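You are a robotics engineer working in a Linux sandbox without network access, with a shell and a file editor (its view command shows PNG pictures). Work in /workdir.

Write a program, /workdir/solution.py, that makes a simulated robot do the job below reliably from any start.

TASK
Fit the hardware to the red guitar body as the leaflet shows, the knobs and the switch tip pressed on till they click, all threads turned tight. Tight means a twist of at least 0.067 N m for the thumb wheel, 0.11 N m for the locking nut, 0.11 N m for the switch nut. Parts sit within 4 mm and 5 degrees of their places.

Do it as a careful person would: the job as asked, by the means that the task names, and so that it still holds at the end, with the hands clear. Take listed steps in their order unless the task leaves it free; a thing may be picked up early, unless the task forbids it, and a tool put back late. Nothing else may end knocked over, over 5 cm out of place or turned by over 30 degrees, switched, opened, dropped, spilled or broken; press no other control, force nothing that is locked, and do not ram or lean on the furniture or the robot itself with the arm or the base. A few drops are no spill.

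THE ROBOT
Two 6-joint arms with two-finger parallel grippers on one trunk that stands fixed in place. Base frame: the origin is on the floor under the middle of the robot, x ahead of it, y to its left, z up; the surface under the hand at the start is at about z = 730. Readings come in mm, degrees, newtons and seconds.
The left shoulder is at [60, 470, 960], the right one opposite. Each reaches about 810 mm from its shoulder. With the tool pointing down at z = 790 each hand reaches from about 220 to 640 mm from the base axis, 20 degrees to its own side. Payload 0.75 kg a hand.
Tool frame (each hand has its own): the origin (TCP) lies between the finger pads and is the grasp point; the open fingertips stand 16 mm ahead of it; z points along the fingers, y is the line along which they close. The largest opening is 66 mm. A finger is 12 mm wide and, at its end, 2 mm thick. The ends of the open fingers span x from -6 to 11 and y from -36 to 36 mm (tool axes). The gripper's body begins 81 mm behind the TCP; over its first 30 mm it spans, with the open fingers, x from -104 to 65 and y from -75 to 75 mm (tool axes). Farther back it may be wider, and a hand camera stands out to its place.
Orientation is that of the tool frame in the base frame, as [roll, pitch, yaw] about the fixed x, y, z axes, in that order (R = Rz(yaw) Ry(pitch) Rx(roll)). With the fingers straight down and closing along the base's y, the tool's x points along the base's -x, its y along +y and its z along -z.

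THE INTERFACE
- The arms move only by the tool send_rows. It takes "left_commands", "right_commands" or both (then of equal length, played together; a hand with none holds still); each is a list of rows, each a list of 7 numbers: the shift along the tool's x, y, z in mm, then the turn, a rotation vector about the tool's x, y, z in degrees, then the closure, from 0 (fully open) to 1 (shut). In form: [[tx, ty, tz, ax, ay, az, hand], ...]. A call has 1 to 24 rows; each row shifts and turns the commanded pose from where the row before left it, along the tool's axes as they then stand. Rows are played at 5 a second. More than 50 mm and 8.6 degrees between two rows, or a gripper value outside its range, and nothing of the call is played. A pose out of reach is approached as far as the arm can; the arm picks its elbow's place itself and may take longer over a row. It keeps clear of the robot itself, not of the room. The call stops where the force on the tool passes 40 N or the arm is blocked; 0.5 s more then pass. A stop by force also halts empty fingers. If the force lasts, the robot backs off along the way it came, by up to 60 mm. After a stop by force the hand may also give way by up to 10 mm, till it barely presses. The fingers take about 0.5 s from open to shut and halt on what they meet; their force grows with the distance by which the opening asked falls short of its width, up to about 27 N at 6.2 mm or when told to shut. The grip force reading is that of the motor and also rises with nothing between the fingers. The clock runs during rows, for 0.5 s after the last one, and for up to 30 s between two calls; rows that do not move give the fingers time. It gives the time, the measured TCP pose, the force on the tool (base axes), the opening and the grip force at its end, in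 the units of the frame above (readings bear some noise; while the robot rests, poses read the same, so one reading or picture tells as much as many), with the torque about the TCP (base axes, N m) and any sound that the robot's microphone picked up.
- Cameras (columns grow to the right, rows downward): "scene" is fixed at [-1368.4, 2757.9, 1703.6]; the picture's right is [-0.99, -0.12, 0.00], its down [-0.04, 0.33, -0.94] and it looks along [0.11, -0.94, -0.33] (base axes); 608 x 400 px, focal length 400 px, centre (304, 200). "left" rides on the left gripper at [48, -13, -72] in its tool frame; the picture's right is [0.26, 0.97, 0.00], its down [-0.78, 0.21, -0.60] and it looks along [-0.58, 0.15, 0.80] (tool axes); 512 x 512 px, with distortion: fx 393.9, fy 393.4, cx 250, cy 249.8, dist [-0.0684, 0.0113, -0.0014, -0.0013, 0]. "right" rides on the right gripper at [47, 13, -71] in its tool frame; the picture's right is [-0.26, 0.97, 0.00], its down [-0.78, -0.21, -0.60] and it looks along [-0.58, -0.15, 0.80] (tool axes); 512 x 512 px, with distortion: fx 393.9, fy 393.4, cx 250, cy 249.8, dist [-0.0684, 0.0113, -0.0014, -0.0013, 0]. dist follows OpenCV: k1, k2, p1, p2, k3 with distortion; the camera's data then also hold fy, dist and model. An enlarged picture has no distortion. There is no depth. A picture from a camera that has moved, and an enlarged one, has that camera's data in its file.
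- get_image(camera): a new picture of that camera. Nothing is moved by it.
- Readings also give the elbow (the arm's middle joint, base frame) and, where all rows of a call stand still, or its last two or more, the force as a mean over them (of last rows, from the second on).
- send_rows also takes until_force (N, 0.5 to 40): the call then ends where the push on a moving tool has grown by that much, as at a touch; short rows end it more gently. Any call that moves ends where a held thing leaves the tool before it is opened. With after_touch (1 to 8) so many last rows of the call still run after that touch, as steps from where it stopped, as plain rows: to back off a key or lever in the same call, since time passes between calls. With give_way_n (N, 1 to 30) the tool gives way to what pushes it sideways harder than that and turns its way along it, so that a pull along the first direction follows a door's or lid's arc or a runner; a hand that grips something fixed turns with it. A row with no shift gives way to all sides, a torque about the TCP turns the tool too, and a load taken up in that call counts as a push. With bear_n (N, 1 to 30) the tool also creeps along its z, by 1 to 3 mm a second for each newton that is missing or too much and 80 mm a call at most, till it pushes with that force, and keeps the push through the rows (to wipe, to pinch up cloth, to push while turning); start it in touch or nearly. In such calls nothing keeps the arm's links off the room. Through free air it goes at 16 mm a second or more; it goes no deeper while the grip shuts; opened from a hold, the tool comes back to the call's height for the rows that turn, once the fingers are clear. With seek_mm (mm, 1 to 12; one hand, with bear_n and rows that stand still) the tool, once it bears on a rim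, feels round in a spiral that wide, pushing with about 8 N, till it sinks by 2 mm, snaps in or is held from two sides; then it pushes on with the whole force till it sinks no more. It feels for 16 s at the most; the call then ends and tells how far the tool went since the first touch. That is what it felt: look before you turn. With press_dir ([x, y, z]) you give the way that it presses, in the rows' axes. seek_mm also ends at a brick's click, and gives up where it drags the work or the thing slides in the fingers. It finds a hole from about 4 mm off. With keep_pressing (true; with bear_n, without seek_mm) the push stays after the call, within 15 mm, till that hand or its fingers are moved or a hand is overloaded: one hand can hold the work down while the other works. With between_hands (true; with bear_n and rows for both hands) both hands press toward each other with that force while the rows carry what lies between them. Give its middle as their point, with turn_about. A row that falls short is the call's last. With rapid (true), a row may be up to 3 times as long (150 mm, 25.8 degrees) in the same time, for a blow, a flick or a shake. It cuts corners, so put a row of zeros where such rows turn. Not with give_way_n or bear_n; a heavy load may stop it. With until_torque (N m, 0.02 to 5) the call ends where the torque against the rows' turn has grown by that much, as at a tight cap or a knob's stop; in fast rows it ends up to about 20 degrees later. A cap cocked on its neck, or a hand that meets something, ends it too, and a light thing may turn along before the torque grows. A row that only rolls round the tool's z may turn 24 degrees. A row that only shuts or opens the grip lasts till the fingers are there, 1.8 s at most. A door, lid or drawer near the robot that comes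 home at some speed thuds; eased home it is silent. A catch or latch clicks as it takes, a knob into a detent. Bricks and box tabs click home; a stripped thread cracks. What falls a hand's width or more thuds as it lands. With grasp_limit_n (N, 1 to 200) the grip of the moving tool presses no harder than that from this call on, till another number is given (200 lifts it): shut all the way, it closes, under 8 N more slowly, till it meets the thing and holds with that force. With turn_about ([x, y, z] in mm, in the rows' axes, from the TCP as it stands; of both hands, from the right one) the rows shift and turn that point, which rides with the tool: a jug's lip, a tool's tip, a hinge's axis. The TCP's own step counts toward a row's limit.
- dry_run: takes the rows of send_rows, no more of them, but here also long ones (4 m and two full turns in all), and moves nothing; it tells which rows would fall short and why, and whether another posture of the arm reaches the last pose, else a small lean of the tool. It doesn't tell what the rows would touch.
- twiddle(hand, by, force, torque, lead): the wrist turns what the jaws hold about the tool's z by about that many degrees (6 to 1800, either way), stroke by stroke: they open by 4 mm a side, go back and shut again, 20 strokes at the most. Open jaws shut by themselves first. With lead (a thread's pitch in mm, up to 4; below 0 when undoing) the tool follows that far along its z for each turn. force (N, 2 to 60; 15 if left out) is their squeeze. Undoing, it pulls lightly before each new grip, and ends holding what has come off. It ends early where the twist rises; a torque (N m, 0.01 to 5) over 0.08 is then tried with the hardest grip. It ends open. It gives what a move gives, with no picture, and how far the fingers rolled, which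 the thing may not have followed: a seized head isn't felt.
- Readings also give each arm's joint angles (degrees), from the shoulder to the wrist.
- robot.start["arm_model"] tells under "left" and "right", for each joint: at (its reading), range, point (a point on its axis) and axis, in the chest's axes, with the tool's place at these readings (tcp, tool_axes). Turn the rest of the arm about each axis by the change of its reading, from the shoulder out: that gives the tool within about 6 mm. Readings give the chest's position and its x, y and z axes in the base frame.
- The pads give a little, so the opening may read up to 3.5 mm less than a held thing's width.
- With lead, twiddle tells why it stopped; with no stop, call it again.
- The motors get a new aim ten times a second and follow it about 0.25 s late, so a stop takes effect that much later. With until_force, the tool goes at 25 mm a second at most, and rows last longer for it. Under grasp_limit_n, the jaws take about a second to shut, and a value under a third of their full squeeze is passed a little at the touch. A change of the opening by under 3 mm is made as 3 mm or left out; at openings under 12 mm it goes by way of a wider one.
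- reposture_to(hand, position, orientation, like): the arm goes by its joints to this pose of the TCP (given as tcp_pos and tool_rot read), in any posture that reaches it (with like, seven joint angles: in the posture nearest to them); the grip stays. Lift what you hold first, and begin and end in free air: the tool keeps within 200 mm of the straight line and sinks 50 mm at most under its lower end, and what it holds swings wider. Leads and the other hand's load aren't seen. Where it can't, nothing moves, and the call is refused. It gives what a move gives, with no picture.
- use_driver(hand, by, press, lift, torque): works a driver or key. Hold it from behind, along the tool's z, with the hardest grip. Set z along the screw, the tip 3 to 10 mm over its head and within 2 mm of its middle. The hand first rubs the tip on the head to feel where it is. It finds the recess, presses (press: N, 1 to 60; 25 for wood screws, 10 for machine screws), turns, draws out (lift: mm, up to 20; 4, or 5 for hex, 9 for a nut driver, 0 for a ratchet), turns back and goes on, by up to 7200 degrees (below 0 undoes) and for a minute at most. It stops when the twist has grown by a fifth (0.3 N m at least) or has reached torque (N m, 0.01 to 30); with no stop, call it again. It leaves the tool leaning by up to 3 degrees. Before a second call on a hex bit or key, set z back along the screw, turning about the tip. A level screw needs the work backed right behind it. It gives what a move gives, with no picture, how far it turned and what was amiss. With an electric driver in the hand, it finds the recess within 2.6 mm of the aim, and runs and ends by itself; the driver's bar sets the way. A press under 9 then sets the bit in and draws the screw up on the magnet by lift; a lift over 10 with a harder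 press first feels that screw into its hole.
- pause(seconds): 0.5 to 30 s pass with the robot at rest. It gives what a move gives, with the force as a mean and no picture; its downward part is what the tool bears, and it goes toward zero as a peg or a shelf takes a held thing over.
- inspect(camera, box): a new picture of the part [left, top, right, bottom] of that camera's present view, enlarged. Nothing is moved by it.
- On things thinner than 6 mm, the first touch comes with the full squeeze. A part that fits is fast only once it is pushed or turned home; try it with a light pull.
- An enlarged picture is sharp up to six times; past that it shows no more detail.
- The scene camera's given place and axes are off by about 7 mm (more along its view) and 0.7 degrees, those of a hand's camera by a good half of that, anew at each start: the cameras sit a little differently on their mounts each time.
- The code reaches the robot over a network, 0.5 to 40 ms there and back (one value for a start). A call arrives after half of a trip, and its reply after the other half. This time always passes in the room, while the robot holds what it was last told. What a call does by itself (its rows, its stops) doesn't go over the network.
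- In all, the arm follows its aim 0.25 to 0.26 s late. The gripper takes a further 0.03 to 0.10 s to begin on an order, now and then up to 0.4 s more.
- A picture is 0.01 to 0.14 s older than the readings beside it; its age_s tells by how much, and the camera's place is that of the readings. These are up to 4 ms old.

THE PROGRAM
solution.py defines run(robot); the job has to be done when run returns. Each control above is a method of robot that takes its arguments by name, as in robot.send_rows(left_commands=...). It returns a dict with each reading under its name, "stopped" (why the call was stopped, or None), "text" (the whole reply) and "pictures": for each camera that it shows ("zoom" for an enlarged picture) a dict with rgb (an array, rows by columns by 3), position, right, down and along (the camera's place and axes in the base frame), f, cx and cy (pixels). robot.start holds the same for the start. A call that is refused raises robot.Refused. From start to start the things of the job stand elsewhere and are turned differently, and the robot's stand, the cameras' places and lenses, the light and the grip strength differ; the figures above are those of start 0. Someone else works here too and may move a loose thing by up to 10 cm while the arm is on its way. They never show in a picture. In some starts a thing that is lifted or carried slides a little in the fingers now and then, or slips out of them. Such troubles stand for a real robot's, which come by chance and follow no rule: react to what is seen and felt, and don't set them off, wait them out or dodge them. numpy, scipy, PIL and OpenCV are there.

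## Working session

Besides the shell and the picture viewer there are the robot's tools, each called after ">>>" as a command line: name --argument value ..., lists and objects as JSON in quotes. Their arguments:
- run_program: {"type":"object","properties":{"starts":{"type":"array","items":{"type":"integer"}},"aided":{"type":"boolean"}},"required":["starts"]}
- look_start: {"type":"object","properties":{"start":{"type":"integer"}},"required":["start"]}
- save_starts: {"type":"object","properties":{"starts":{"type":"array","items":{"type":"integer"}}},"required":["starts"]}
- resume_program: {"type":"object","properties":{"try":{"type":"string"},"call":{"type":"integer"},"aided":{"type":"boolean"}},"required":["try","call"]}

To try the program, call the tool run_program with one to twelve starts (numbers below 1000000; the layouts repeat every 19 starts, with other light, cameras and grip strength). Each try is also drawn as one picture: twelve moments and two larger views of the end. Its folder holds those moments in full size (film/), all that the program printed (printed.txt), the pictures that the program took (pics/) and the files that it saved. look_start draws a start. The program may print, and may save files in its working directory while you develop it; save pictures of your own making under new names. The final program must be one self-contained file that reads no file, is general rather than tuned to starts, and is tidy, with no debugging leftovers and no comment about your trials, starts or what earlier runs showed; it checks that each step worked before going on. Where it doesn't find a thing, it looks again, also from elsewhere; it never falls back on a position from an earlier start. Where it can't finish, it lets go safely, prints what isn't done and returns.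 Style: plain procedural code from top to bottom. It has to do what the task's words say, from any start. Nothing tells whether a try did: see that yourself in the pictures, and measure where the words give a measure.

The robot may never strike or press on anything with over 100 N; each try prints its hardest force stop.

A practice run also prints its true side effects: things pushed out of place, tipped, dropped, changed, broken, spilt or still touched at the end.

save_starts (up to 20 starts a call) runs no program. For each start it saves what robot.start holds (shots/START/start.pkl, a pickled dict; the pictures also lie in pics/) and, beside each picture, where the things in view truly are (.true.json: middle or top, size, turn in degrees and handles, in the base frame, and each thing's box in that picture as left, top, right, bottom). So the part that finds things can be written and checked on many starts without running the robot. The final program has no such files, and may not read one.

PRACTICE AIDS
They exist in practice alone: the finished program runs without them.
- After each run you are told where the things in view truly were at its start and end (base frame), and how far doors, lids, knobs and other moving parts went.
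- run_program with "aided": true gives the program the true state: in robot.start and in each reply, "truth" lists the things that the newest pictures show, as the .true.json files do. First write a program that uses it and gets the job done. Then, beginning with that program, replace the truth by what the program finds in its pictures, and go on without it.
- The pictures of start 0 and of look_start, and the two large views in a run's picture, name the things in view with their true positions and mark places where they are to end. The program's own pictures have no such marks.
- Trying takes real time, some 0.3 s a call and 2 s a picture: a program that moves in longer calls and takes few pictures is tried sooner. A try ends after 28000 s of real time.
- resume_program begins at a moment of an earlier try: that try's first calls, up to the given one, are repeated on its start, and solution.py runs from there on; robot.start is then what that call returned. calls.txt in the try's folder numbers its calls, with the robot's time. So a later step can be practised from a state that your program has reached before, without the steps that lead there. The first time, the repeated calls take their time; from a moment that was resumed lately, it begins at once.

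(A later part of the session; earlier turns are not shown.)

```bash
cd /workdir; R=runs/032_start6; grep -v pause $R/dev.txt | cut -c1-200
```

```text
#76 125s   l [351.6, 318.9, 937.0] F[0.8, -0.7, 3.8] Mz0.03 o66.0/0.0  
#78 128s   l [517.3, 327.0, 899.0] F[1.2, -0.1, 3.4] Mz0.03 o66.0/0.2  
#80 132s   l [470.9, 240.6, 823.0] F[1.5, -0.3, 3.1] Mz0.05 o66.0/0.0  
#82 135s   l [469.6, 331.0, 824.2] F[0.0, -0.9, 3.6] Mz0.05 o66.0/0.0  
#84 139s   l [618.5, 220.9, 803.7] F[2.4, -1.1, 2.7] Mz0.1 o66.0/0.2  
#86 143s   l [637.6, 370.0, 804.6] F[2.0, 0.1, 2.4] Mz-0.11 o66.0/0.0  
#88 148s   l [288.7, 332.0, 941.4] F[1.0, -1.2, 3.3] Mz0.02 o66.0/0.1  
#89 152s   r [481.3, -359.0, 792.4] F[1.1, 0.7, 2.8] Mz-0.05 o41.0/0.1  
    f0090_1 wheel 60 0.95 [-0.01  0.02 -0.   -0.03  0.1  -0.01] [ 486.27 -359.53  746.88] 5.8
#91 154s   r [483.4, -359.9, 768.4] F[0.7, 0.2, 2.5] Mz0.0 o41.0/0.1  
    f0092_2 wheel 60 1.00 [-0.   -0.01 -0.    0.2  -0.04  0.31] [ 486.48 -359.55  747.19] 5.8
#93 156s   r [482.2, -359.5, 759.9] F[-2.5, -0.3, 3.3] Mz-0.05 o41.0/0.2  
#94 159s   r [483.9, -359.7, 761.8] F[0.3, 0.3, 2.9] Mz0.04 o41.0/0.1  
    f0095_3 wheel 60 0.98 [-0.01  0.01  0.   -0.18 -0.09 -0.08] [ 486.31 -359.66  747.1 ] 5.8
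#96 159s   r [483.7, -359.1, 761.9] F[-2.0, -0.8, -0.7] Mz0.01 o41.0/0.0  
#97 161s   r [484.4, -358.9, 762.0] F[2.9, 1.4, 0.3] Mz0.0 o17.7/26.0  
       before [ 1.38  0.03 13.9 ] [ -0.27   0.3  -57.3 ]
#98 163s   r [484.3, -359.2, 797.2] F[-0.3, -0.5, -4.5] Mz-0.01 o17.7/25.8  
    f0099_4 wheel 47 0.98 [ 0.1  -0.19  0.   -0.27 -0.12  0.01] [ 486.39 -358.75  782.58] 5.5
       after [ 1.66 -0.08 13.89] [ -0.07   0.23 -57.3 ]
#100 167s   r [381.3, -28.2, 841.8] F[0.2, -0.7, 2.4] Mz-0.01 o17.7/25.9  
    f0101_5 wheel 47 1.00 [ 0.16 -0.27 -0.   -0.1  -0.01  0.22] [382.84 -27.13 827.3 ] 45.1
    f0101_6 body 58 0.90 [-0.01 -0.15  0.05  0.24 -0.64 -0.13] [346.03 -30.44 777.38] 7.9
#102 169s   r [380.0, -26.5, 821.0] F[-2.3, -2.9, 1.8] Mz0.04 o17.7/26.0  
#103 172s   r [380.6, -25.7, 816.9] F[1.4, 1.8, 2.7] Mz-0.07 o17.7/25.7  
#104 174s   r [380.4, -27.2, 815.8] F[-0.6, -0.2, 2.1] Mz0.02 o17.7/25.8  
#105 176s   r [379.6, -26.0, 816.0] F[0.0, 1.5, 2.5] Mz-0.03 o17.7/26.0  
#106 178s   r [379.5, -26.3, 816.4] F[-0.8, 0.3, 2.0] Mz-0.01 o17.7/25.8  
#107 180s   r [380.8, -26.9, 816.0] F[-0.3, -0.4, 2.9] Mz-0.05 o17.7/25.5  
       over [ 0.11 -0.54 23.47] [-0.03 -0.02 57.3 ]
#108 181s   r [380.7, -26.8, 813.8] F[-0.1, 0.6, 3.1] Mz-0.03 o17.7/25.9  
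#109 182s   r [380.9, -26.7, 812.2] F[0.8, 0.2, 2.2] Mz-0.03 o17.7/25.8  
#110 183s   r [380.7, -26.7, 809.4] F[-0.3, 0.8, 2.1] Mz-0.04 o17.7/25.8  
#111 184s   r [380.7, -26.7, 806.7] F[1.2, 1.1, 3.3] Mz-0.02 o17.7/25.9  
#112 185s   r [381.0, -26.7, 804.2] F[1.2, 2.2, 3.4] Mz0.02 o17.7/26.0  
#113 186s   r [380.8, -26.5, 802.1] F[0.9, 1.1, 1.8] Mz-0.05 o17.7/25.7  
#114 187s   r [380.7, -26.5, 800.5] F[1.2, 0.5, 4.8] Mz-0.02 o17.6/26.1  
#115 188s   r [380.8, -26.4, 800.4] F[-0.8, -1.2, 8.1] Mz-0.05 o17.6/26.2  
#116 188s   r [381.0, -26.1, 800.0] F[0.7, 1.7, 10.9] Mz0.01 o17.4/26.0  
       down [0.28 0.14 7.46] [-0.27 -0.2  57.3 ]
#117 190s  {'until_torque': 0.1} r [380.0, -29.3, 799.0] F[-4.3, -7.1, 11.6] Mz0.01 o17.4/25.6  
#118 191s  {'until_torque': 0.07} r [380.0, -29.3, 798.9] F[-5.7, -8.7, 12.2] Mz0.0 o17.3/25.8  
       turned 146.3 True
#119 192s   r [379.8, -29.4, 798.9] F[-1.5, -2.1, -1.7] Mz0.05 o17.3/25.5  
#120 193s   r [379.6, -29.6, 799.1] F[-1.4, -1.4, -1.6] Mz0.05 o30.3/0.1  
#121 196s   r [380.0, -29.3, 800.0] F[-0.7, -2.0, 0.2] Mz-0.06 o30.3/0.1  
       regrip miss [-0.56 -1.22 -0.01 -0.1   1.41  0.17]
#122 197s   r [378.8, -28.6, 800.2] F[0.1, -1.0, -0.5] Mz-0.02 o17.6/25.7  
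#123 200s  {'until_torque': 0.1} r [379.8, -29.4, 799.7] F[-3.9, -5.3, -0.3] Mz0.0 o17.3/26.3  
#124 201s  {'until_torque': 0.07} r [379.8, -29.5, 799.7] F[-1.0, -1.8, 1.3] Mz0.02 o17.3/25.8  
       turned 445.8 True
#125 202s   r [379.8, -29.4, 799.7] F[-0.7, -1.8, -0.2] Mz0.03 o17.3/26.1  
#126 203s   r [379.8, -29.4, 799.8] F[-0.5, -1.6, -0.9] Mz0.01 o30.3/0.0  
#127 206s   r [379.6, -29.1, 800.7] F[2.7, 4.0, 0.2] Mz-0.05 o30.3/0.1  
       regrip miss [-0.57 -1.33 -0.01 -0.34  1.06 -1.27]
#128 207s   r [379.1, -28.6, 800.7] F[2.4, 4.6, 1.0] Mz-0.01 o17.8/26.5  
#129 211s  {'until_torque': 0.1} r [379.7, -28.0, 800.8] F[3.5, 5.0, -0.5] Mz0.0 o17.2/26.2  
#130 212s  {'until_torque': 0.07} r [379.7, -28.0, 800.7] F[5.8, 9.8, -0.3] Mz0.03 o17.2/26.0  
       turned 745.6 True
#131 212s   r [379.7, -28.0, 800.8] F[-2.6, -3.7, -2.9] Mz0.08 o17.2/25.5  
#132 213s   r [379.6, -28.1, 800.9] F[-0.6, -1.4, -2.3] Mz-0.02 o30.2/0.0  
#133 217s   r [380.0, -28.2, 803.1] F[0.2, 0.3, 0.5] Mz-0.02 o30.2/0.1  
       regrip miss [-0.66 -1.22 -0.01  0.45  0.44 -4.37]
#134 218s   r [378.7, -28.1, 796.5] F[8.3, 11.9, -3.1] Mz0.02 o30.2/0.0  
#135 219s   r [377.5, -28.8, 795.9] F[-1.8, -3.8, -1.8] Mz0.01 o30.2/0.1  
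       regrip miss [-0.3  -0.8  -0.   -2.1  -0.13  2.73]
#136 220s   r [378.2, -28.1, 797.3] F[8.3, 12.0, -4.0] Mz-0.02 o30.2/0.1  
#137 220s   r [378.0, -28.9, 797.3] F[-1.2, -2.6, -2.2] Mz0.0 o30.2/0.1  
       regrip miss [-0.12 -0.38 -0.   -1.67  0.22  1.32]
#138 222s   r [378.5, -27.5, 798.6] F[-5.4, -7.8, 0.1] Mz-0.03 o30.2/0.1  
#139 222s   r [378.2, -28.3, 798.7] F[-2.7, -3.9, -1.1] Mz0.01 o30.2/0.1  
       regrip miss [-0.12 -0.49 -0.   -1.2  -0.23 -0.06]
#140 223s   r [378.5, -28.6, 799.4] F[1.8, 2.9, -0.1] Mz0.02 o17.8/25.9  
#141 226s  {'until_torque': 0.1} r [380.8, -28.2, 799.0] F[1.3, 1.0, 0.0] Mz-0.03 o17.7/26.1  
#142 229s  {'until_torque': 0.07} r [379.6, -29.4, 798.9] F[0.2, -0.1, 0.0] Mz0.07 o17.7/25.9  
       turned 1044.7 True
#143 230s   r [379.5, -29.4, 798.9] F[3.5, 4.8, 0.9] Mz0.03 o17.7/25.9  
#144 231s   r [379.4, -29.7, 798.9] F[1.5, 3.0, -2.3] Mz0.01 o29.6/0.1  
#145 234s   r [379.7, -30.2, 798.3] F[0.4, -0.5, -2.2] Mz0.0 o29.6/0.0  
       regrip miss [-0.43 -0.19 -0.   -0.77  2.18 -0.31]
#146 235s   r [378.3, -29.0, 798.3] F[3.1, 5.2, 0.2] Mz0.06 o17.9/26.2  
#147 237s  {'until_torque': 0.07} r [377.9, -27.7, 798.3] F[-3.2, -5.5, -0.7] Mz-0.11 o17.9/25.8 stopped in row 7 (right hand): the torque grew by the amount asked; the commanded pose is now the measu
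       turned 1094.0 False
#148 238s   r [377.9, -27.7, 798.2] F[5.9, 10.7, -3.6] Mz-0.16 o17.9/26.2  
#149 239s   r [378.3, -27.7, 798.5] F[6.8, 10.7, -3.9] Mz-0.03 o29.9/0.1  
#150 240s   r [378.4, -28.0, 799.0] F[2.8, 3.6, -3.6] Mz0.02 o29.9/0.1  
       regrip miss [ 0.23 -0.25  0.    2.59  1.31 -1.15]
#151 241s   r [381.5, -23.7, 806.5] F[-6.7, -9.4, 0.3] Mz0.01 o29.9/0.1  
#152 242s   r [381.4, -23.9, 806.6] F[-3.5, -4.3, -0.9] Mz0.0 o29.9/0.0  
       regrip miss [ 0.35 -0.59  0.   -2.07 -1.   -8.7 ]
#153 243s   r [379.4, -26.0, 797.2] F[-2.5, -3.3, 1.0] Mz-0.02 o29.9/0.0  
#154 244s   r [379.2, -26.7, 796.8] F[-4.3, -5.3, -0.9] Mz0.02 o29.9/0.1  
       regrip miss [-0.28  0.37  0.    1.13  0.86  1.08]
#155 245s   r [379.8, -26.8, 796.8] F[2.6, 2.6, 0.0] Mz0.05 o17.6/26.2  
#156 246s   r [380.0, -26.8, 796.9] F[-1.3, -3.1, 0.3] Mz0.12 o17.4/25.9  
#160 250s   r [380.2, -26.9, 796.9] F[-2.3, -3.3, 0.3] Mz0.14 o17.3/25.2  
#164 254s   r [380.5, -27.1, 797.2] F[-0.2, -3.2, -1.0] Mz0.28 o17.6/26.3  
#168 258s   r [380.5, -27.4, 797.3] F[0.6, -1.0, -1.6] Mz0.16 o17.9/25.7  
       twists [0.12 0.14 0.25 0.18]
PEAK 0.25
#172 262s   r [380.5, -27.4, 797.3] F[-1.4, -3.9, 0.4] Mz0.04 o17.9/26.1  
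#173 262s   r [380.5, -27.4, 797.4] F[-1.7, -2.5, -0.9] Mz0.0 o30.9/0.1  
#174 265s   r [379.4, -28.1, 839.5] F[0.1, 1.1, -4.7] Mz0.02 o30.9/0.1  
#175 267s   r [370.8, -40.3, 851.3] F[0.2, 2.1, 1.8] Mz0.01 o30.9/0.0  
    f0176_7 body 53 0.98 [ 0.04  0.09 -0.15 -0.36 -0.37  0.79] [345.71 -30.86 778.17] 7.8
    f0176_8 wheel 60 0.80 [ 0.03 -0.02  0.   -0.52 -0.3   1.19] [381.79 -26.24 785.34] 7.8
       result [-0.52 -0.3   6.59] [-0.02 -0.03 57.3 ]
== checkpoint p0 176
#177 272s   r [494.6, -409.4, 800.6] F[0.9, 0.1, 3.2] Mz0.0 o41.0/0.1  
    f0178_9 wheel 60 0.93 [-0.01  0.01 -0.    0.17 -0.08  0.16] [ 492.13 -415.41  747.11] 5.8
#179 274s   r [488.9, -415.1, 767.3] F[0.5, 0.4, 1.9] Mz0.0 o41.0/0.0  
    f0180_10 wheel 61 0.93 [-0.01  0.02  0.   -0.05 -0.12 -0.03] [ 492.09 -415.53  747.07] 5.8
#181 276s   r [488.6, -414.2, 761.5] F[2.0, 0.0, 2.7] Mz-0.09 o41.0/0.2  
#182 278s   r [489.1, -414.8, 761.2] F[1.3, -0.2, 3.7] Mz-0.02 o41.0/0.1  
    f0183_11 wheel 61 0.93 [-0.02 -0.01 -0.   -0.16  0.23  0.33] [ 491.91 -415.31  747.4 ] 5.8
#184 279s   r [488.8, -415.0, 760.9] F[-1.4, -0.1, -0.1] Mz-0.02 o41.0/0.0  
#185 280s   r [488.6, -414.5, 760.9] F[-1.4, -1.0, 0.3] Mz0.02 o17.9/26.2  
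       before [ 0.86 -0.3  12.95] [  0.13   0.13 -57.3 ]
#186 282s   r [488.0, -414.6, 794.4] F[1.8, 0.0, -5.2] Mz-0.05 o17.9/26.2  
    f0187_12 wheel 48 0.98 [ 0.19 -0.13  0.    1.11 -0.09  0.24] [ 491.79 -414.13  780.91] 5.7
       after [-0.25 -0.13 12.71] [  0.26  -0.06 -57.3 ]
#188 287s   r [309.0, -47.9, 841.2] F[-0.8, -2.0, 1.6] Mz-0.02 o17.9/25.9  
    f0189_13 wheel 48 1.00 [ 0.24 -0.27  0.   -0.16  0.04  0.29] [311.03 -45.13 827.71] 57.7
    f0189_14 body 141 0.96 [ 0.11  0.05  0.02  0.01  0.21 -0.56] [345.7  -30.65 777.61] 7.8
#190 289s   r [306.5, -38.8, 819.3] F[-1.0, -0.4, 3.2] Mz-0.01 o17.9/26.4  
#191 291s   r [306.3, -37.7, 815.3] F[0.7, 0.9, 2.5] Mz0.01 o17.9/25.9  
#192 293s   r [306.6, -39.6, 814.0] F[-0.3, 1.2, 2.8] Mz-0.02 o17.9/26.5  
#193 296s   r [304.7, -38.7, 814.4] F[-0.6, 1.4, 3.0] Mz-0.03 o17.9/25.6  
#194 298s   r [305.9, -38.8, 813.9] F[-0.2, 0.1, 2.6] Mz0.04 o17.9/25.3  
       over [-0.71 -0.1  23.5 ] [ 0.08  0.23 57.3 ]
#195 299s   r [306.7, -38.6, 811.3] F[-0.1, 0.0, 2.5] Mz0.03 o17.9/25.9  
#196 300s   r [306.7, -38.5, 809.5] F[-0.9, 0.4, 2.9] Mz0.02 o17.9/25.6  
#197 300s   r [306.2, -39.1, 806.3] F[0.3, 2.6, 1.9] Mz0.01 o17.9/26.0  
#198 301s   r [306.3, -39.1, 804.2] F[0.0, 1.2, 2.3] Mz-0.01 o17.9/26.0  
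#199 302s   r [306.2, -38.9, 801.6] F[-0.4, 1.3, 3.4] Mz0.0 o17.9/26.0  
#200 303s   r [306.5, -38.6, 799.4] F[0.5, 1.1, 2.2] Mz-0.01 o17.9/25.8  
#201 304s   r [306.5, -38.6, 798.4] F[-0.6, -1.8, 7.0] Mz-0.01 o17.9/25.7  
#202 305s   r [306.5, -38.6, 798.4] F[-1.3, -2.2, 10.7] Mz-0.01 o17.9/25.9  
       down [-0.17 -0.11  8.01] [-0.01  0.04 57.3 ]
#203 308s  {'until_torque': 0.1} r [306.6, -38.3, 797.9] F[-1.1, -2.1, 9.8] Mz0.03 o17.9/25.9  
#204 308s  {'until_torque': 0.07} r [306.6, -38.3, 797.9] F[0.4, -0.4, 11.5] Mz0.06 o17.9/26.2  
       turned 145.6 True
#205 309s   r [306.6, -38.2, 797.7] F[2.5, 3.5, 0.8] Mz-0.04 o17.9/25.9  
#206 310s   r [306.1, -38.5, 797.8] F[-1.3, -1.1, 0.2] Mz-0.04 o29.9/0.0  
#207 314s   r [305.9, -38.4, 797.9] F[1.0, 1.9, -1.4] Mz0.0 o29.9/0.0  
       regrip miss [-0.44 -0.7  -0.   -0.08 -0.62  1.27]
#208 315s   r [306.3, -38.7, 798.0] F[0.3, 0.7, 1.0] Mz-0.03 o17.4/26.2  
#209 319s  {'until_torque': 0.1} r [306.6, -38.9, 797.2] F[-0.5, -0.5, 0.0] Mz0.04 o17.3/26.4  
#210 319s  {'until_torque': 0.07} r [306.5, -38.9, 797.3] F[-1.3, -0.8, 0.0] Mz0.06 o17.3/25.8  
       turned 444.9 True
#211 320s   r [306.6, -38.9, 797.2] F[-0.5, -1.2, -0.5] Mz0.0 o17.3/26.3  
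#212 321s   r [306.8, -39.0, 797.3] F[0.4, 0.5, -0.3] Mz-0.03 o30.3/0.1  
#213 324s   r [306.5, -39.0, 797.3] F[1.1, 1.2, -0.4] Mz0.07 o30.3/0.1  
       regrip miss [-0.43 -0.78 -0.    0.07  0.22  1.16]
#214 325s   r [306.2, -38.8, 797.3] F[-1.6, 0.5, 0.1] Mz-0.04 o17.7/26.2  
#215 329s  {'until_torque': 0.1} r [306.5, -38.8, 796.9] F[3.6, 6.2, 0.0] Mz-0.01 o17.3/26.1  
#216 330s  {'until_torque': 0.07} r [306.5, -38.7, 797.0] F[2.8, 6.0, 0.3] Mz-0.05 o17.2/26.8  
       turned 745.0999999999999 True
#217 330s   r [306.5, -38.7, 797.0] F[2.3, 4.9, 0.3] Mz-0.05 o17.2/26.1  
#218 332s   r [306.1, -39.1, 797.0] F[-0.6, 0.7, 0.1] Mz-0.02 o30.2/0.0  
#219 335s   r [306.5, -39.3, 797.2] F[2.0, 2.3, -1.2] Mz-0.06 o30.2/0.0  
       regrip miss [-0.44 -0.7  -0.   -0.09  0.47  0.53]
#220 336s   r [306.3, -38.8, 797.3] F[0.0, 0.3, 0.0] Mz-0.01 o17.8/26.0  
#221 339s  {'until_torque': 0.1} r [306.8, -38.7, 796.9] F[3.1, 5.6, -0.3] Mz0.07 o17.8/25.9  
#222 342s  {'until_torque': 0.07} r [306.5, -39.0, 796.7] F[0.1, -0.7, 0.1] Mz-0.05 o17.8/25.8  
       turned 1044.5 True
#223 343s   r [306.5, -39.0, 796.7] F[2.0, 4.1, 0.5] Mz0.06 o17.8/26.2  
#224 344s   r [306.6, -39.1, 796.7] F[1.4, 2.1, 0.1] Mz0.0 o29.8/0.0  
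#225 347s   r [306.9, -39.1, 796.7] F[3.3, 5.6, -1.4] Mz-0.04 o29.8/0.1  
       regrip miss [-0.17 -0.5  -0.    0.4   0.55  0.27]
#226 348s   r [306.7, -38.8, 796.6] F[2.2, 4.5, 1.3] Mz-0.03 o17.9/26.0  
#227 350s  {'until_torque': 0.07} r [306.8, -38.9, 796.7] F[-1.7, -3.1, 0.2] Mz-0.12 o17.9/26.0 stopped in row 6 (right hand): the torque grew by the amount asked; the commanded pose is now the measur
       turned 1084.6 False
#228 351s   r [306.8, -38.8, 796.6] F[-2.5, -5.0, 0.6] Mz0.02 o17.9/26.3  
#229 353s   r [306.6, -39.2, 796.7] F[0.1, 1.3, -0.1] Mz0.02 o29.9/0.0  
#230 354s   r [307.0, -37.6, 798.0] F[-0.7, -2.1, 1.1] Mz-0.04 o29.9/0.1  
       regrip miss [-0.29  0.03  0.    0.97 -0.24 -1.12]
#231 355s   r [306.8, -37.5, 798.0] F[-0.8, -2.5, 1.5] Mz0.04 o17.6/26.0  
#232 356s   r [306.9, -37.7, 798.0] F[-2.7, -5.6, -0.1] Mz0.2 o17.3/25.7  
#236 360s   r [307.1, -37.6, 798.1] F[-1.4, -4.7, -0.2] Mz0.26 o17.6/26.3  
#240 364s   r [307.5, -37.3, 798.1] F[2.1, 1.4, 1.1] Mz0.22 o17.9/26.0  
#244 368s   r [307.5, -37.5, 798.1] F[1.0, -0.8, 0.6] Mz0.14 o17.8/25.9  
       twists [0.18 0.24 0.19 0.13]
PEAK 0.2425
#248 372s   r [307.5, -37.5, 798.1] F[-2.7, -5.1, -1.2] Mz0.04 o17.8/26.2  
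#249 373s   r [307.4, -37.5, 798.0] F[-0.3, -1.5, -1.1] Mz0.0 o30.8/0.0  
#250 376s   r [306.8, -36.5, 839.7] F[1.1, 0.4, -4.9] Mz0.0 o30.8/0.0  
#251 378s   r [297.6, -51.8, 849.4] F[1.1, 1.4, 3.0] Mz-0.03 o30.8/0.1  
    f0252_15 body 104 0.97 [ 0.05  0.11  0.03 -0.13 -0.09  0.01] [345.58 -30.75 777.62] 7.8
    f0252_16 wheel 60 0.83 [ 0.03 -0.03 -0.   -0.74 -0.29  1.37] [308.15 -36.23 783.88] 7.8
       result [-0.74 -0.29  6.77] [-0.03 -0.03 57.3 ]
== checkpoint p1 252
```

```bash
cd /workdir/dev && ls -la . src && wc -l src/*.py && cat build.sh && cat src/a_core.py
```

```text
.:
total 19716
drwxr-xr-x 3 agent agent     4096 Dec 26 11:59 .
drwxr-xr-x 8 agent agent     4096 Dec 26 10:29 ..
-rw-r--r-- 1 agent agent     3345 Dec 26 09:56 ba.py
-rw-r--r-- 1 agent agent     2625 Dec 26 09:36 base0.py
-rwxr-xr-x 1 agent agent      651 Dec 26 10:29 build.sh
-rw-r--r-- 1 agent agent   980128 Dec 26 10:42 dist.npy
-rw-r--r-- 1 agent agent     2494 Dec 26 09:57 fba.py
-rw-r--r-- 1 agent agent 18148587 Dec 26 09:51 gba.pkl
-rw-r--r-- 1 agent agent     5307 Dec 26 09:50 gba.py
-rw-r--r-- 1 agent agent     7562 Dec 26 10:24 gba2.pkl
-rw-r--r-- 1 agent agent   839670 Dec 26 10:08 gtop.png
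-rw-r--r-- 1 agent agent      866 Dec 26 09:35 kin.py
-rw-r--r-- 1 agent agent    16518 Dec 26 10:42 layouts.pkl
-rw-r--r-- 1 agent agent      618 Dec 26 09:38 mont.py
-rw-r--r-- 1 agent agent     2343 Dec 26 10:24 nba.py
-rw-r--r-- 1 agent agent      332 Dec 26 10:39 o1.py
-rw-r--r-- 1 agent agent     1840 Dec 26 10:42 o2.py
-rw-r--r-- 1 agent agent     2004 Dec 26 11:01 o3.py
-rw-r--r-- 1 agent agent      847 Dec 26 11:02 o4.py
-rw-r--r-- 1 agent agent     1092 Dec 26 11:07 o5.py
-rw-r--r-- 1 agent agent     1093 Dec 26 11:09 o6.py
-rw-r--r-- 1 agent agent     1188 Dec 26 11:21 o7.py
-rw-r--r-- 1 agent agent      612 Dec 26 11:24 o8.py
-rw-r--r-- 1 agent agent      273 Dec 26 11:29 o9.py
-rw-r--r-- 1 agent agent     2699 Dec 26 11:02 off.py
-rw-r--r-- 1 agent agent     1024 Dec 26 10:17 outline0.npy
-rw-r--r-- 1 agent agent     1024 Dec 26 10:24 outline1.npy
drwxr-xr-x 2 agent agent     4096 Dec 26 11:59 src
-rw-r--r-- 1 agent agent      772 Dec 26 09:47 t1.py
-rw-r--r-- 1 agent agent     1670 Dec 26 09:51 t2.py
-rw-r--r-- 1 agent agent     1544 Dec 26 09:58 t3.py
-rw-r--r-- 1 agent agent     1105 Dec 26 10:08 t4.py
-rw-r--r-- 1 agent agent      712 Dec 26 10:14 t5.py
-rw-r--r-- 1 agent agent     1848 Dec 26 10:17 t6.py
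-rw-r--r-- 1 agent agent     2333 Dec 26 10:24 t7.py
-rw-r--r-- 1 agent agent     3224 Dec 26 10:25 t8.py
-rw-r--r-- 1 agent agent     1698 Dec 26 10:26 t9.py
-rw-r--r-- 1 agent agent     5299 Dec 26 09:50 vis0.py
-rw-r--r-- 1 agent agent     1867 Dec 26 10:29 x1.py
-rw-r--r-- 1 agent agent      758 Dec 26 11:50 x10.py
-rw-r--r-- 1 agent agent      937 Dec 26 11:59 x11.py
-rw-r--r-- 1 agent agent     1191 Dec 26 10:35 x2.py
-rw-r--r-- 1 agent agent      539 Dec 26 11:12 x3.py
-rw-r--r-- 1 agent agent     1114 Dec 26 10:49 x4.py
-rw-r--r-- 1 agent agent     1288 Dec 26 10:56 x5.py
-rw-r--r-- 1 agent agent     1972 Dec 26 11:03 x6.py
-rw-r--r-- 1 agent agent     2126 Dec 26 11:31 x7.py
-rw-r--r-- 1 agent agent      898 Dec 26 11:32 x8.py
-rw-r--r-- 1 agent agent     1146 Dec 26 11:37 x9.py

src:
total 80
drwxr-xr-x 2 agent agent  4096 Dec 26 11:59 .
drwxr-xr-x 3 agent agent  4096 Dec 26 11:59 ..
-rw-r--r-- 1 agent agent 12650 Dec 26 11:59 a_core.py
-rw-r--r-- 1 agent agent  8990 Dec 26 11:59 b_models.py
-rw-r--r-- 1 agent agent 14632 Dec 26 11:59 c_arm.py
-rw-r--r-- 1 agent agent   728 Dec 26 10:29 d_find.py
-rw-r--r-- 1 agent agent  3093 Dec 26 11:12 e_body.py
-rw-r--r-- 1 agent agent  3842 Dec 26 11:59 f_pick.py
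-rw-r--r-- 1 agent agent  4294 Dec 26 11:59 g_fit.py
-rw-r--r-- 1 agent agent  4316 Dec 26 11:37 z_dev.py
  296 src/a_core.py
  186 src/b_models.py
  329 src/c_arm.py
   15 src/d_find.py
   67 src/e_body.py
  102 src/f_pick.py
  104 src/g_fit.py
   61 src/z_dev.py
 1160 total
#!/bin/bash
# build.sh [experiment.py [checkpoint.pkl]] ; with "final" the plain program
cd /workdir/dev
if [ "$1" = final ]; then cat src/[a-y]_*.py > ../solution.py; exit; fi
cat src/[a-z]_*.py > ../solution.py
if [ -n "$2" ]; then python3 -c "
import base64,sys,pickle,zlib;b=open('$2','rb').read();print('BLOB=__import__(\"zlib\").decompress(__import__(\"base64\").b64decode(\"'+base64.b64encode(zlib.compress(b)).decode()+'\"))');print('call',pickle.loads(b)[3],file=sys.stderr)" >> ../solution.py; fi
cat $1 >> ../solution.py
python3 -m pyflakes ../solution.py 2>/dev/null | grep -v "redefin\|imported but"; python3 -m py_compile ../solution.py
"""Fits the hardware to the red guitar body in the order of the leaflet.

Poses are 4 x 4 matrices in mm.  A thing's frame has its origin under its middle and x along
its length; the body's frame lies on its top, between the bridge posts, with y toward the tail.
"""
import cv2
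import numpy as np
from scipy.optimize import least_squares
from scipy.spatial.transform import Rotation

inv = np.linalg.inv
norm = np.linalg.norm

HANDS = ("left", "right")
SHOULDER = {"left": np.array([60.0, 470.0]), "right": np.array([60.0, -470.0])}
FULL_OPENING = 66.0
FINGER_END = 15.6
BENCH_Z, BOARD_Z, BODY_Z = 730.0, 739.0, 778.0


# ------------------------------------------------------------------ poses

def spin(vector):
    return Rotation.from_rotvec(vector, degrees=True).as_matrix()


def frame(rotation, place):
    pose = np.eye(4)
    pose[:3, :3], pose[:3, 3] = rotation, place
    return pose


def level(x, y, z, yaw=0.0):
    return frame(spin([0, 0, yaw]), [x, y, z])


def nudge(pose, step):
    """The pose after a turn (degrees) and a shift (mm) in its own axes."""
    return pose @ frame(spin(step[:3]), step[3:])


def difference(a, b):
    """The step that nudges a onto b."""
    d = inv(a) @ b
    return np.r_[Rotation.from_matrix(d[:3, :3]).as_rotvec(degrees=True), d[:3, 3]]


def shifted(pose, offset):
    return frame(pose[:3, :3], pose[:3, 3] + offset)


def raised(pose, height):
    return shifted(pose, [0, 0, height])


def apply(pose, points):
    return np.asarray(points, float) @ pose[:3, :3].T + pose[:3, 3]


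def heading(pose):
    return np.degrees(np.arctan2(pose[1, 0], pose[0, 0]))


def wrap(angle, period=360.0):
    return (angle + period / 2) % period - period / 2


def pointing(point, yaw, lean=0.0, depth=0.0):
    """Tool pose with the spot `depth` ahead of the TCP at `point`.

    The fingers point down and lean toward `yaw`; the camera is on the other side.
    """
    rotation = spin([0, 0, yaw]) @ spin([0, -lean, 0]) @ np.diag([-1.0, 1.0, -1.0])
    return frame(rotation, np.asarray(point, float) - depth * rotation[:, 2])


# ------------------------------------------------------------------ edge models
# A model is a table with one row for each edge point: place, tangent, outward direction and the
# colour by which the inside exceeds the outside (zero where any contrast will do).

ANY = np.zeros(3)
BRIGHT = np.array([1.0, 1.0, 1.0]) / 3
PALE = np.array([0.0, 0.5, 0.5])
RED = np.array([1.0, 0.0, 0.0])
BLUE = np.array([0.0, 0.0, 1.0])


def edge_rows(points, tangent, outward, colour):
    return np.hstack([np.broadcast_to(v, points.shape) for v in (points, tangent, outward, colour)])


def circle(x, y, z, radius, colour, count=24):
    a = (np.arange(count) + 0.5) * 2 * np.pi / count
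    out = np.c_[np.cos(a), np.sin(a), 0 * a]
    return edge_rows([x, y, z] + radius * out, np.cross([0, 0, 1], out), out, colour)


def segment(a, b, outward, colour, count):
    a, b = np.asarray(a, float), np.asarray(b, float)
    t = (np.arange(count)[:, None] + 0.5) / count
    return edge_rows(a + t * (b - a), (b - a) / norm(b - a), np.asarray(outward, float), colour)


def polygon(corners, z, colour, pitch):
    """Edges of a level polygon whose corners run anticlockwise."""
    corners = np.c_[corners, np.full(len(corners), z)]
    sides = np.roll(corners, -1, 0) - corners
    return np.vstack([segment(a, a + d, np.array([d[1], -d[0], 0]) / norm(d), colour,
                              max(2, int(norm(d) / pitch))) for a, d in zip(corners, sides)])


def rectangle(half_x, half_y, z, colour, pitch=3.0, y=0.0, corner=0.0):
    rows = polygon([[-half_x, y - half_y], [half_x, y - half_y], [half_x, y + half_y],
                    [-half_x, y + half_y]], z, colour, pitch)
    return rows[(np.abs(rows[:, 0]) < half_x - corner) | (np.abs(rows[:, 1] - y) < half_y - corner)
                | (corner == 0)]


def flanks(eye, x, y, radius, low, high, colour, count):
    """The two sides of an upright cylinder as the eye sees them."""
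    toward = eye[:2] - [x, y]
    swing = np.arccos(min(radius / norm(toward), 1.0))
    rows = []
    for a in np.arctan2(toward[1], toward[0]) + np.array([-swing, swing]):
        out = np.array([np.cos(a), np.sin(a), 0])
        foot = [x, y, 0] + radius * out
        rows.append(segment(foot + [0, 0, low], foot + [0, 0, high], out, colour, count))
    return np.vstack(rows)


def clear_of(rows, eye, x, y, radius, low, high):
    """The rows that neither hide behind an upright cylinder nor stand in front of it."""
    ray = rows[:, :3] - eye
    fall = np.minimum(ray[:, 2], -1e-6)
    start = eye[:2] - [x, y]
    t = -(ray[:, :2] @ start) / np.maximum((ray[:, :2] ** 2).sum(1), 1e-9)
    t = np.clip(t, (high - eye[2]) / fall, (low - eye[2]) / fall)
    return rows[norm(start + t[:, None] * ray[:, :2], axis=1) > radius]


def far_side(rows, eye, least=0.0):
    """The rows whose outside faces away from the eye."""
    away = rows[:, :2] - eye[:2]
    return rows[(rows[:, 6:8] * away).sum(1) > least * norm(away, axis=1)]


def moved(rows, pose):
    ways = (rows[:, 3:9].reshape(-1, 3) @ pose[:3, :3].T).reshape(-1, 6)
    return np.hstack([apply(pose, rows[:, :3]), ways, rows[:, 9:]])


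def hollow(rows):
    """The same edges around a hole."""
    return rows * np.repeat([1, 1, -1, 1], 3)


def skyline(rows, eye, low):
    """The outline of an upright prism: its top edge behind, its lower edge in front."""
    rows = rows.copy()
    rows[(rows[:, 6:8] * (eye[:2] - rows[:, :2])).sum(1) > 0, 2] = low
    return rows


def turned_outline(eye, profile, colour):
    """The outline of a convex round thing, given as (radius, height) pairs."""
    points = np.vstack([circle(0, 0, z, radius, colour, 36)[:, :3] for radius, z in profile])
    cast = (points[:, :2] - eye[:2]) / (eye[2] - points[:, 2:])
    ring = points[cv2.convexHull(np.float32(cast), returnPoints=False)[:, 0]]
    middle = points.mean(0)
    return np.vstack([segment(a, b, (a + b) / 2 - middle, colour, int(norm(b - a) / 1.5) + 1)
                      for a, b in zip(ring, np.roll(ring, -1, 0))])


# ------------------------------------------------------------------ finding models in pictures

def project(view, camera, points):
    """Pixels of the points for a camera pose given in the points' frame."""
    p = (points - camera[:3, 3]) @ camera[:3, :3]
    depth = np.maximum(p[..., 2], 1e-3)
    x, y = p[..., 0] / depth, p[..., 1] / depth
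    k1, k2, p1, p2, k3 = view["dist"]
    r2 = np.minimum(x * x + y * y, 2.0)
    k = 1 + r2 * (k1 + r2 * (k2 + r2 * k3))
    u = x * k + 2 * p1 * x * y + p2 * (r2 + 2 * x * x)
    v = y * k + p1 * (r2 + 2 * y * y) + 2 * p2 * x * y
    return np.stack([view["cx"] + view["f"] * u, view["cy"] + view["fy"] * v], -1)


def in_sight(view, camera, points):
    p = (points - camera[:3, 3]) @ camera[:3, :3]
    pixels = project(view, camera, points)
    ok = (np.abs(p[..., :2]).max(-1) < p[..., 2]) & (pixels > 4).all(-1) & (pixels < 507).all(-1)
    at = np.clip(pixels, 0, 511).astype(int)
    return ok & (view["mask"][at[..., 1], at[..., 0]] == 0)


def sample(image, pixels):
    pixels = np.clip(pixels, -1e4, 1e4).astype(np.float32)
    return cv2.remap(image, pixels[..., 0], pixels[..., 1], cv2.INTER_LINEAR,
                     borderMode=cv2.BORDER_REPLICATE)


def edge_normals(view, camera, rows):
    pixels = project(view, camera, rows[:, :3])
    along = project(view, camera, rows[:, :3] + 0.1 * rows[:, 3:6]) - pixels
    out = project(view, camera, rows[:, :3] + 0.1 * rows[:, 6:9]) - pixels
    normals = along[:, ::-1] * [1, -1] / (norm(along, axis=1)[:, None] + 1e-12)
    return pixels, normals * np.where((normals * out).sum(1) < 0, -1, 1)[:, None]


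def nearest_edges(view, rows, pixels, normals, reach):
    """For each row the offset along its normal to the best edge, and whether there is one."""
    steps = np.arange(-reach - 1, reach + 1.01, 0.5)
    profile = sample(view["image"], pixels[:, None] + steps[None, :, None] * normals[:, None])
    fall = profile[:, :-2] - profile[:, 2:]
    colour = rows[:, None, 9:]
    fall = np.where(colour.any(-1), (fall * colour).sum(-1), np.sqrt((fall ** 2).mean(-1)))
    steps, middle = steps[2:-2], fall[:, 1:-1]
    peaks = (middle >= fall[:, :-2]) & (middle > fall[:, 2:]) & (middle > 3.0)
    merit = np.where(peaks, middle * np.exp(-0.5 * (steps / reach) ** 2), 0)
    i, j = np.arange(len(rows)), merit.argmax(1)
    a, b, c = fall[i, j], fall[i, j + 1], fall[i, j + 2]
    offsets = steps[j] + 0.5 * np.clip(0.5 * (a - c) / np.minimum(a - 2 * b + c, -1e-6), -1, 1)
    return offsets, merit[i, j] > 0


def fit(view, model, guess, spread, reaches=(7, 5, 3, 2, 2)):
    """Moves a model onto the picture's edges; `spread` is how far off the guess may be.

    Gives the pose, its information matrix, the count of rows in sight and the share that match.
    """
    pose, prior = guess, np.diag(1 / np.asarray(spread, float) ** 2)
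    for reach in reaches:
        camera = inv(pose) @ view["camera"]
        rows = model(camera[:3, 3])
        rows = rows[in_sight(view, camera, rows[:, :3])]
        if len(rows) < 6:
            return {"pose": guess, "information": np.zeros((6, 6)), "count": 0, "share": 0.0}
        pixels, normals = edge_normals(view, camera, rows)
        offsets, found = nearest_edges(view, rows, pixels, normals, reach)
        goals = pixels + offsets[:, None] * normals

        def misses(at):
            return ((project(view, inv(at) @ view["camera"], rows[:, :3]) - goals) * normals).sum(1)

        for _ in range(3):
            miss = misses(pose)
            slope = np.array([misses(nudge(pose, 0.01 * e)) - miss for e in np.eye(6)]).T / 0.01
            weight = found / (1 + (miss / (0.3 * reach)) ** 2)
            information = (slope.T * weight) @ slope
            pull = slope.T @ (weight * miss) + prior @ difference(guess, pose)
            pose = nudge(pose, -np.linalg.solve(information + prior, pull))
    share = np.mean(found & (np.abs(misses(pose)) < 1.2))
    return {"pose": pose, "information": information, "count": len(rows), "share": share}


def scan(view, rows, around, reach, turns, cell, keep=1):
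    """Slides and turns a flat model over the plane of `around`; gives the best (score, pose)s."""
    height = np.median(rows[:, 2])
    margin = int(norm(rows[:, :2], axis=1).max() / cell) + 2
    span = int(reach / cell)
    ticks = np.arange(-span - margin, span + margin + 0.6, 0.5) * cell - cell / 4
    grid = np.stack([*np.meshgrid(ticks, ticks, indexing="ij"), np.full([len(ticks)] * 2, height)], -1)
    camera = inv(around) @ view["camera"]
    blur = max(0.3, 0.3 * cell * view["f"] / norm(camera[:3, 3]))
    top = sample(cv2.GaussianBlur(view["image"], (0, 0), blur), project(view, camera, grid))
    size = (len(ticks) // 2,) * 2
    top = cv2.GaussianBlur(cv2.resize(top, size, interpolation=cv2.INTER_AREA), (0, 0), 0.6)
    seen = cv2.resize(np.float32(in_sight(view, camera, grid)), size, interpolation=cv2.INTER_AREA)
    seen = cv2.erode(np.float32(seen > 0.99), np.ones((3, 3)))
    slope = [cv2.Sobel(top, -1, 0, 1) / 8, cv2.Sobel(top, -1, 1, 0) / 8]
    scale = seen / (np.sqrt((slope[0] ** 2 + slope[1] ** 2).mean(-1)) + 4)
    maps, best = {}, []
    for turn in turns:
        turned = spin([0, 0, turn])[:2, :2]
        cells = np.round(rows[:, :2] @ turned.T / cell).astype(int) + margin
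        ways = np.round((np.degrees(np.arctan2(rows[:, 7], rows[:, 6])) + turn) / 15).astype(int) % 24
        score = np.zeros((2 * span + 1,) * 2, np.float32)
        for (i, j), way, colour in zip(cells, ways, rows[:, 9:]):
            key = (way, *colour)
            if key not in maps:
                a = np.radians(15 * way)
                fall = -(slope[0] * np.cos(a) + slope[1] * np.sin(a))
                across = np.sqrt(((slope[1] * np.cos(a) - slope[0] * np.sin(a)) ** 2).mean(-1))
                fall = fall @ colour if colour.any() else np.sqrt((fall ** 2).mean(-1))
                maps[key] = np.float32((fall - 0.7 * across) * scale)
            score += maps[key][i:i + 2 * span + 1, j:j + 2 * span + 1]
        for _ in range(keep):
            i, j = np.unravel_index(score.argmax(), score.shape)
            best.append((score[i, j] / len(rows), (i - span) * cell, (j - span) * cell, turn))
            cv2.circle(score, (int(j), int(i)), int(8 / cell), -1e6, -1)
    chosen = []
    for found in sorted(best, reverse=True):
        if all(np.hypot(found[1] - c[1], found[2] - c[2]) > 8 for c in chosen):
            chosen.append(found)
    return [(score, around @ level(x, y, 0, turn)) for score, x, y, turn in chosen[:keep]]
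```

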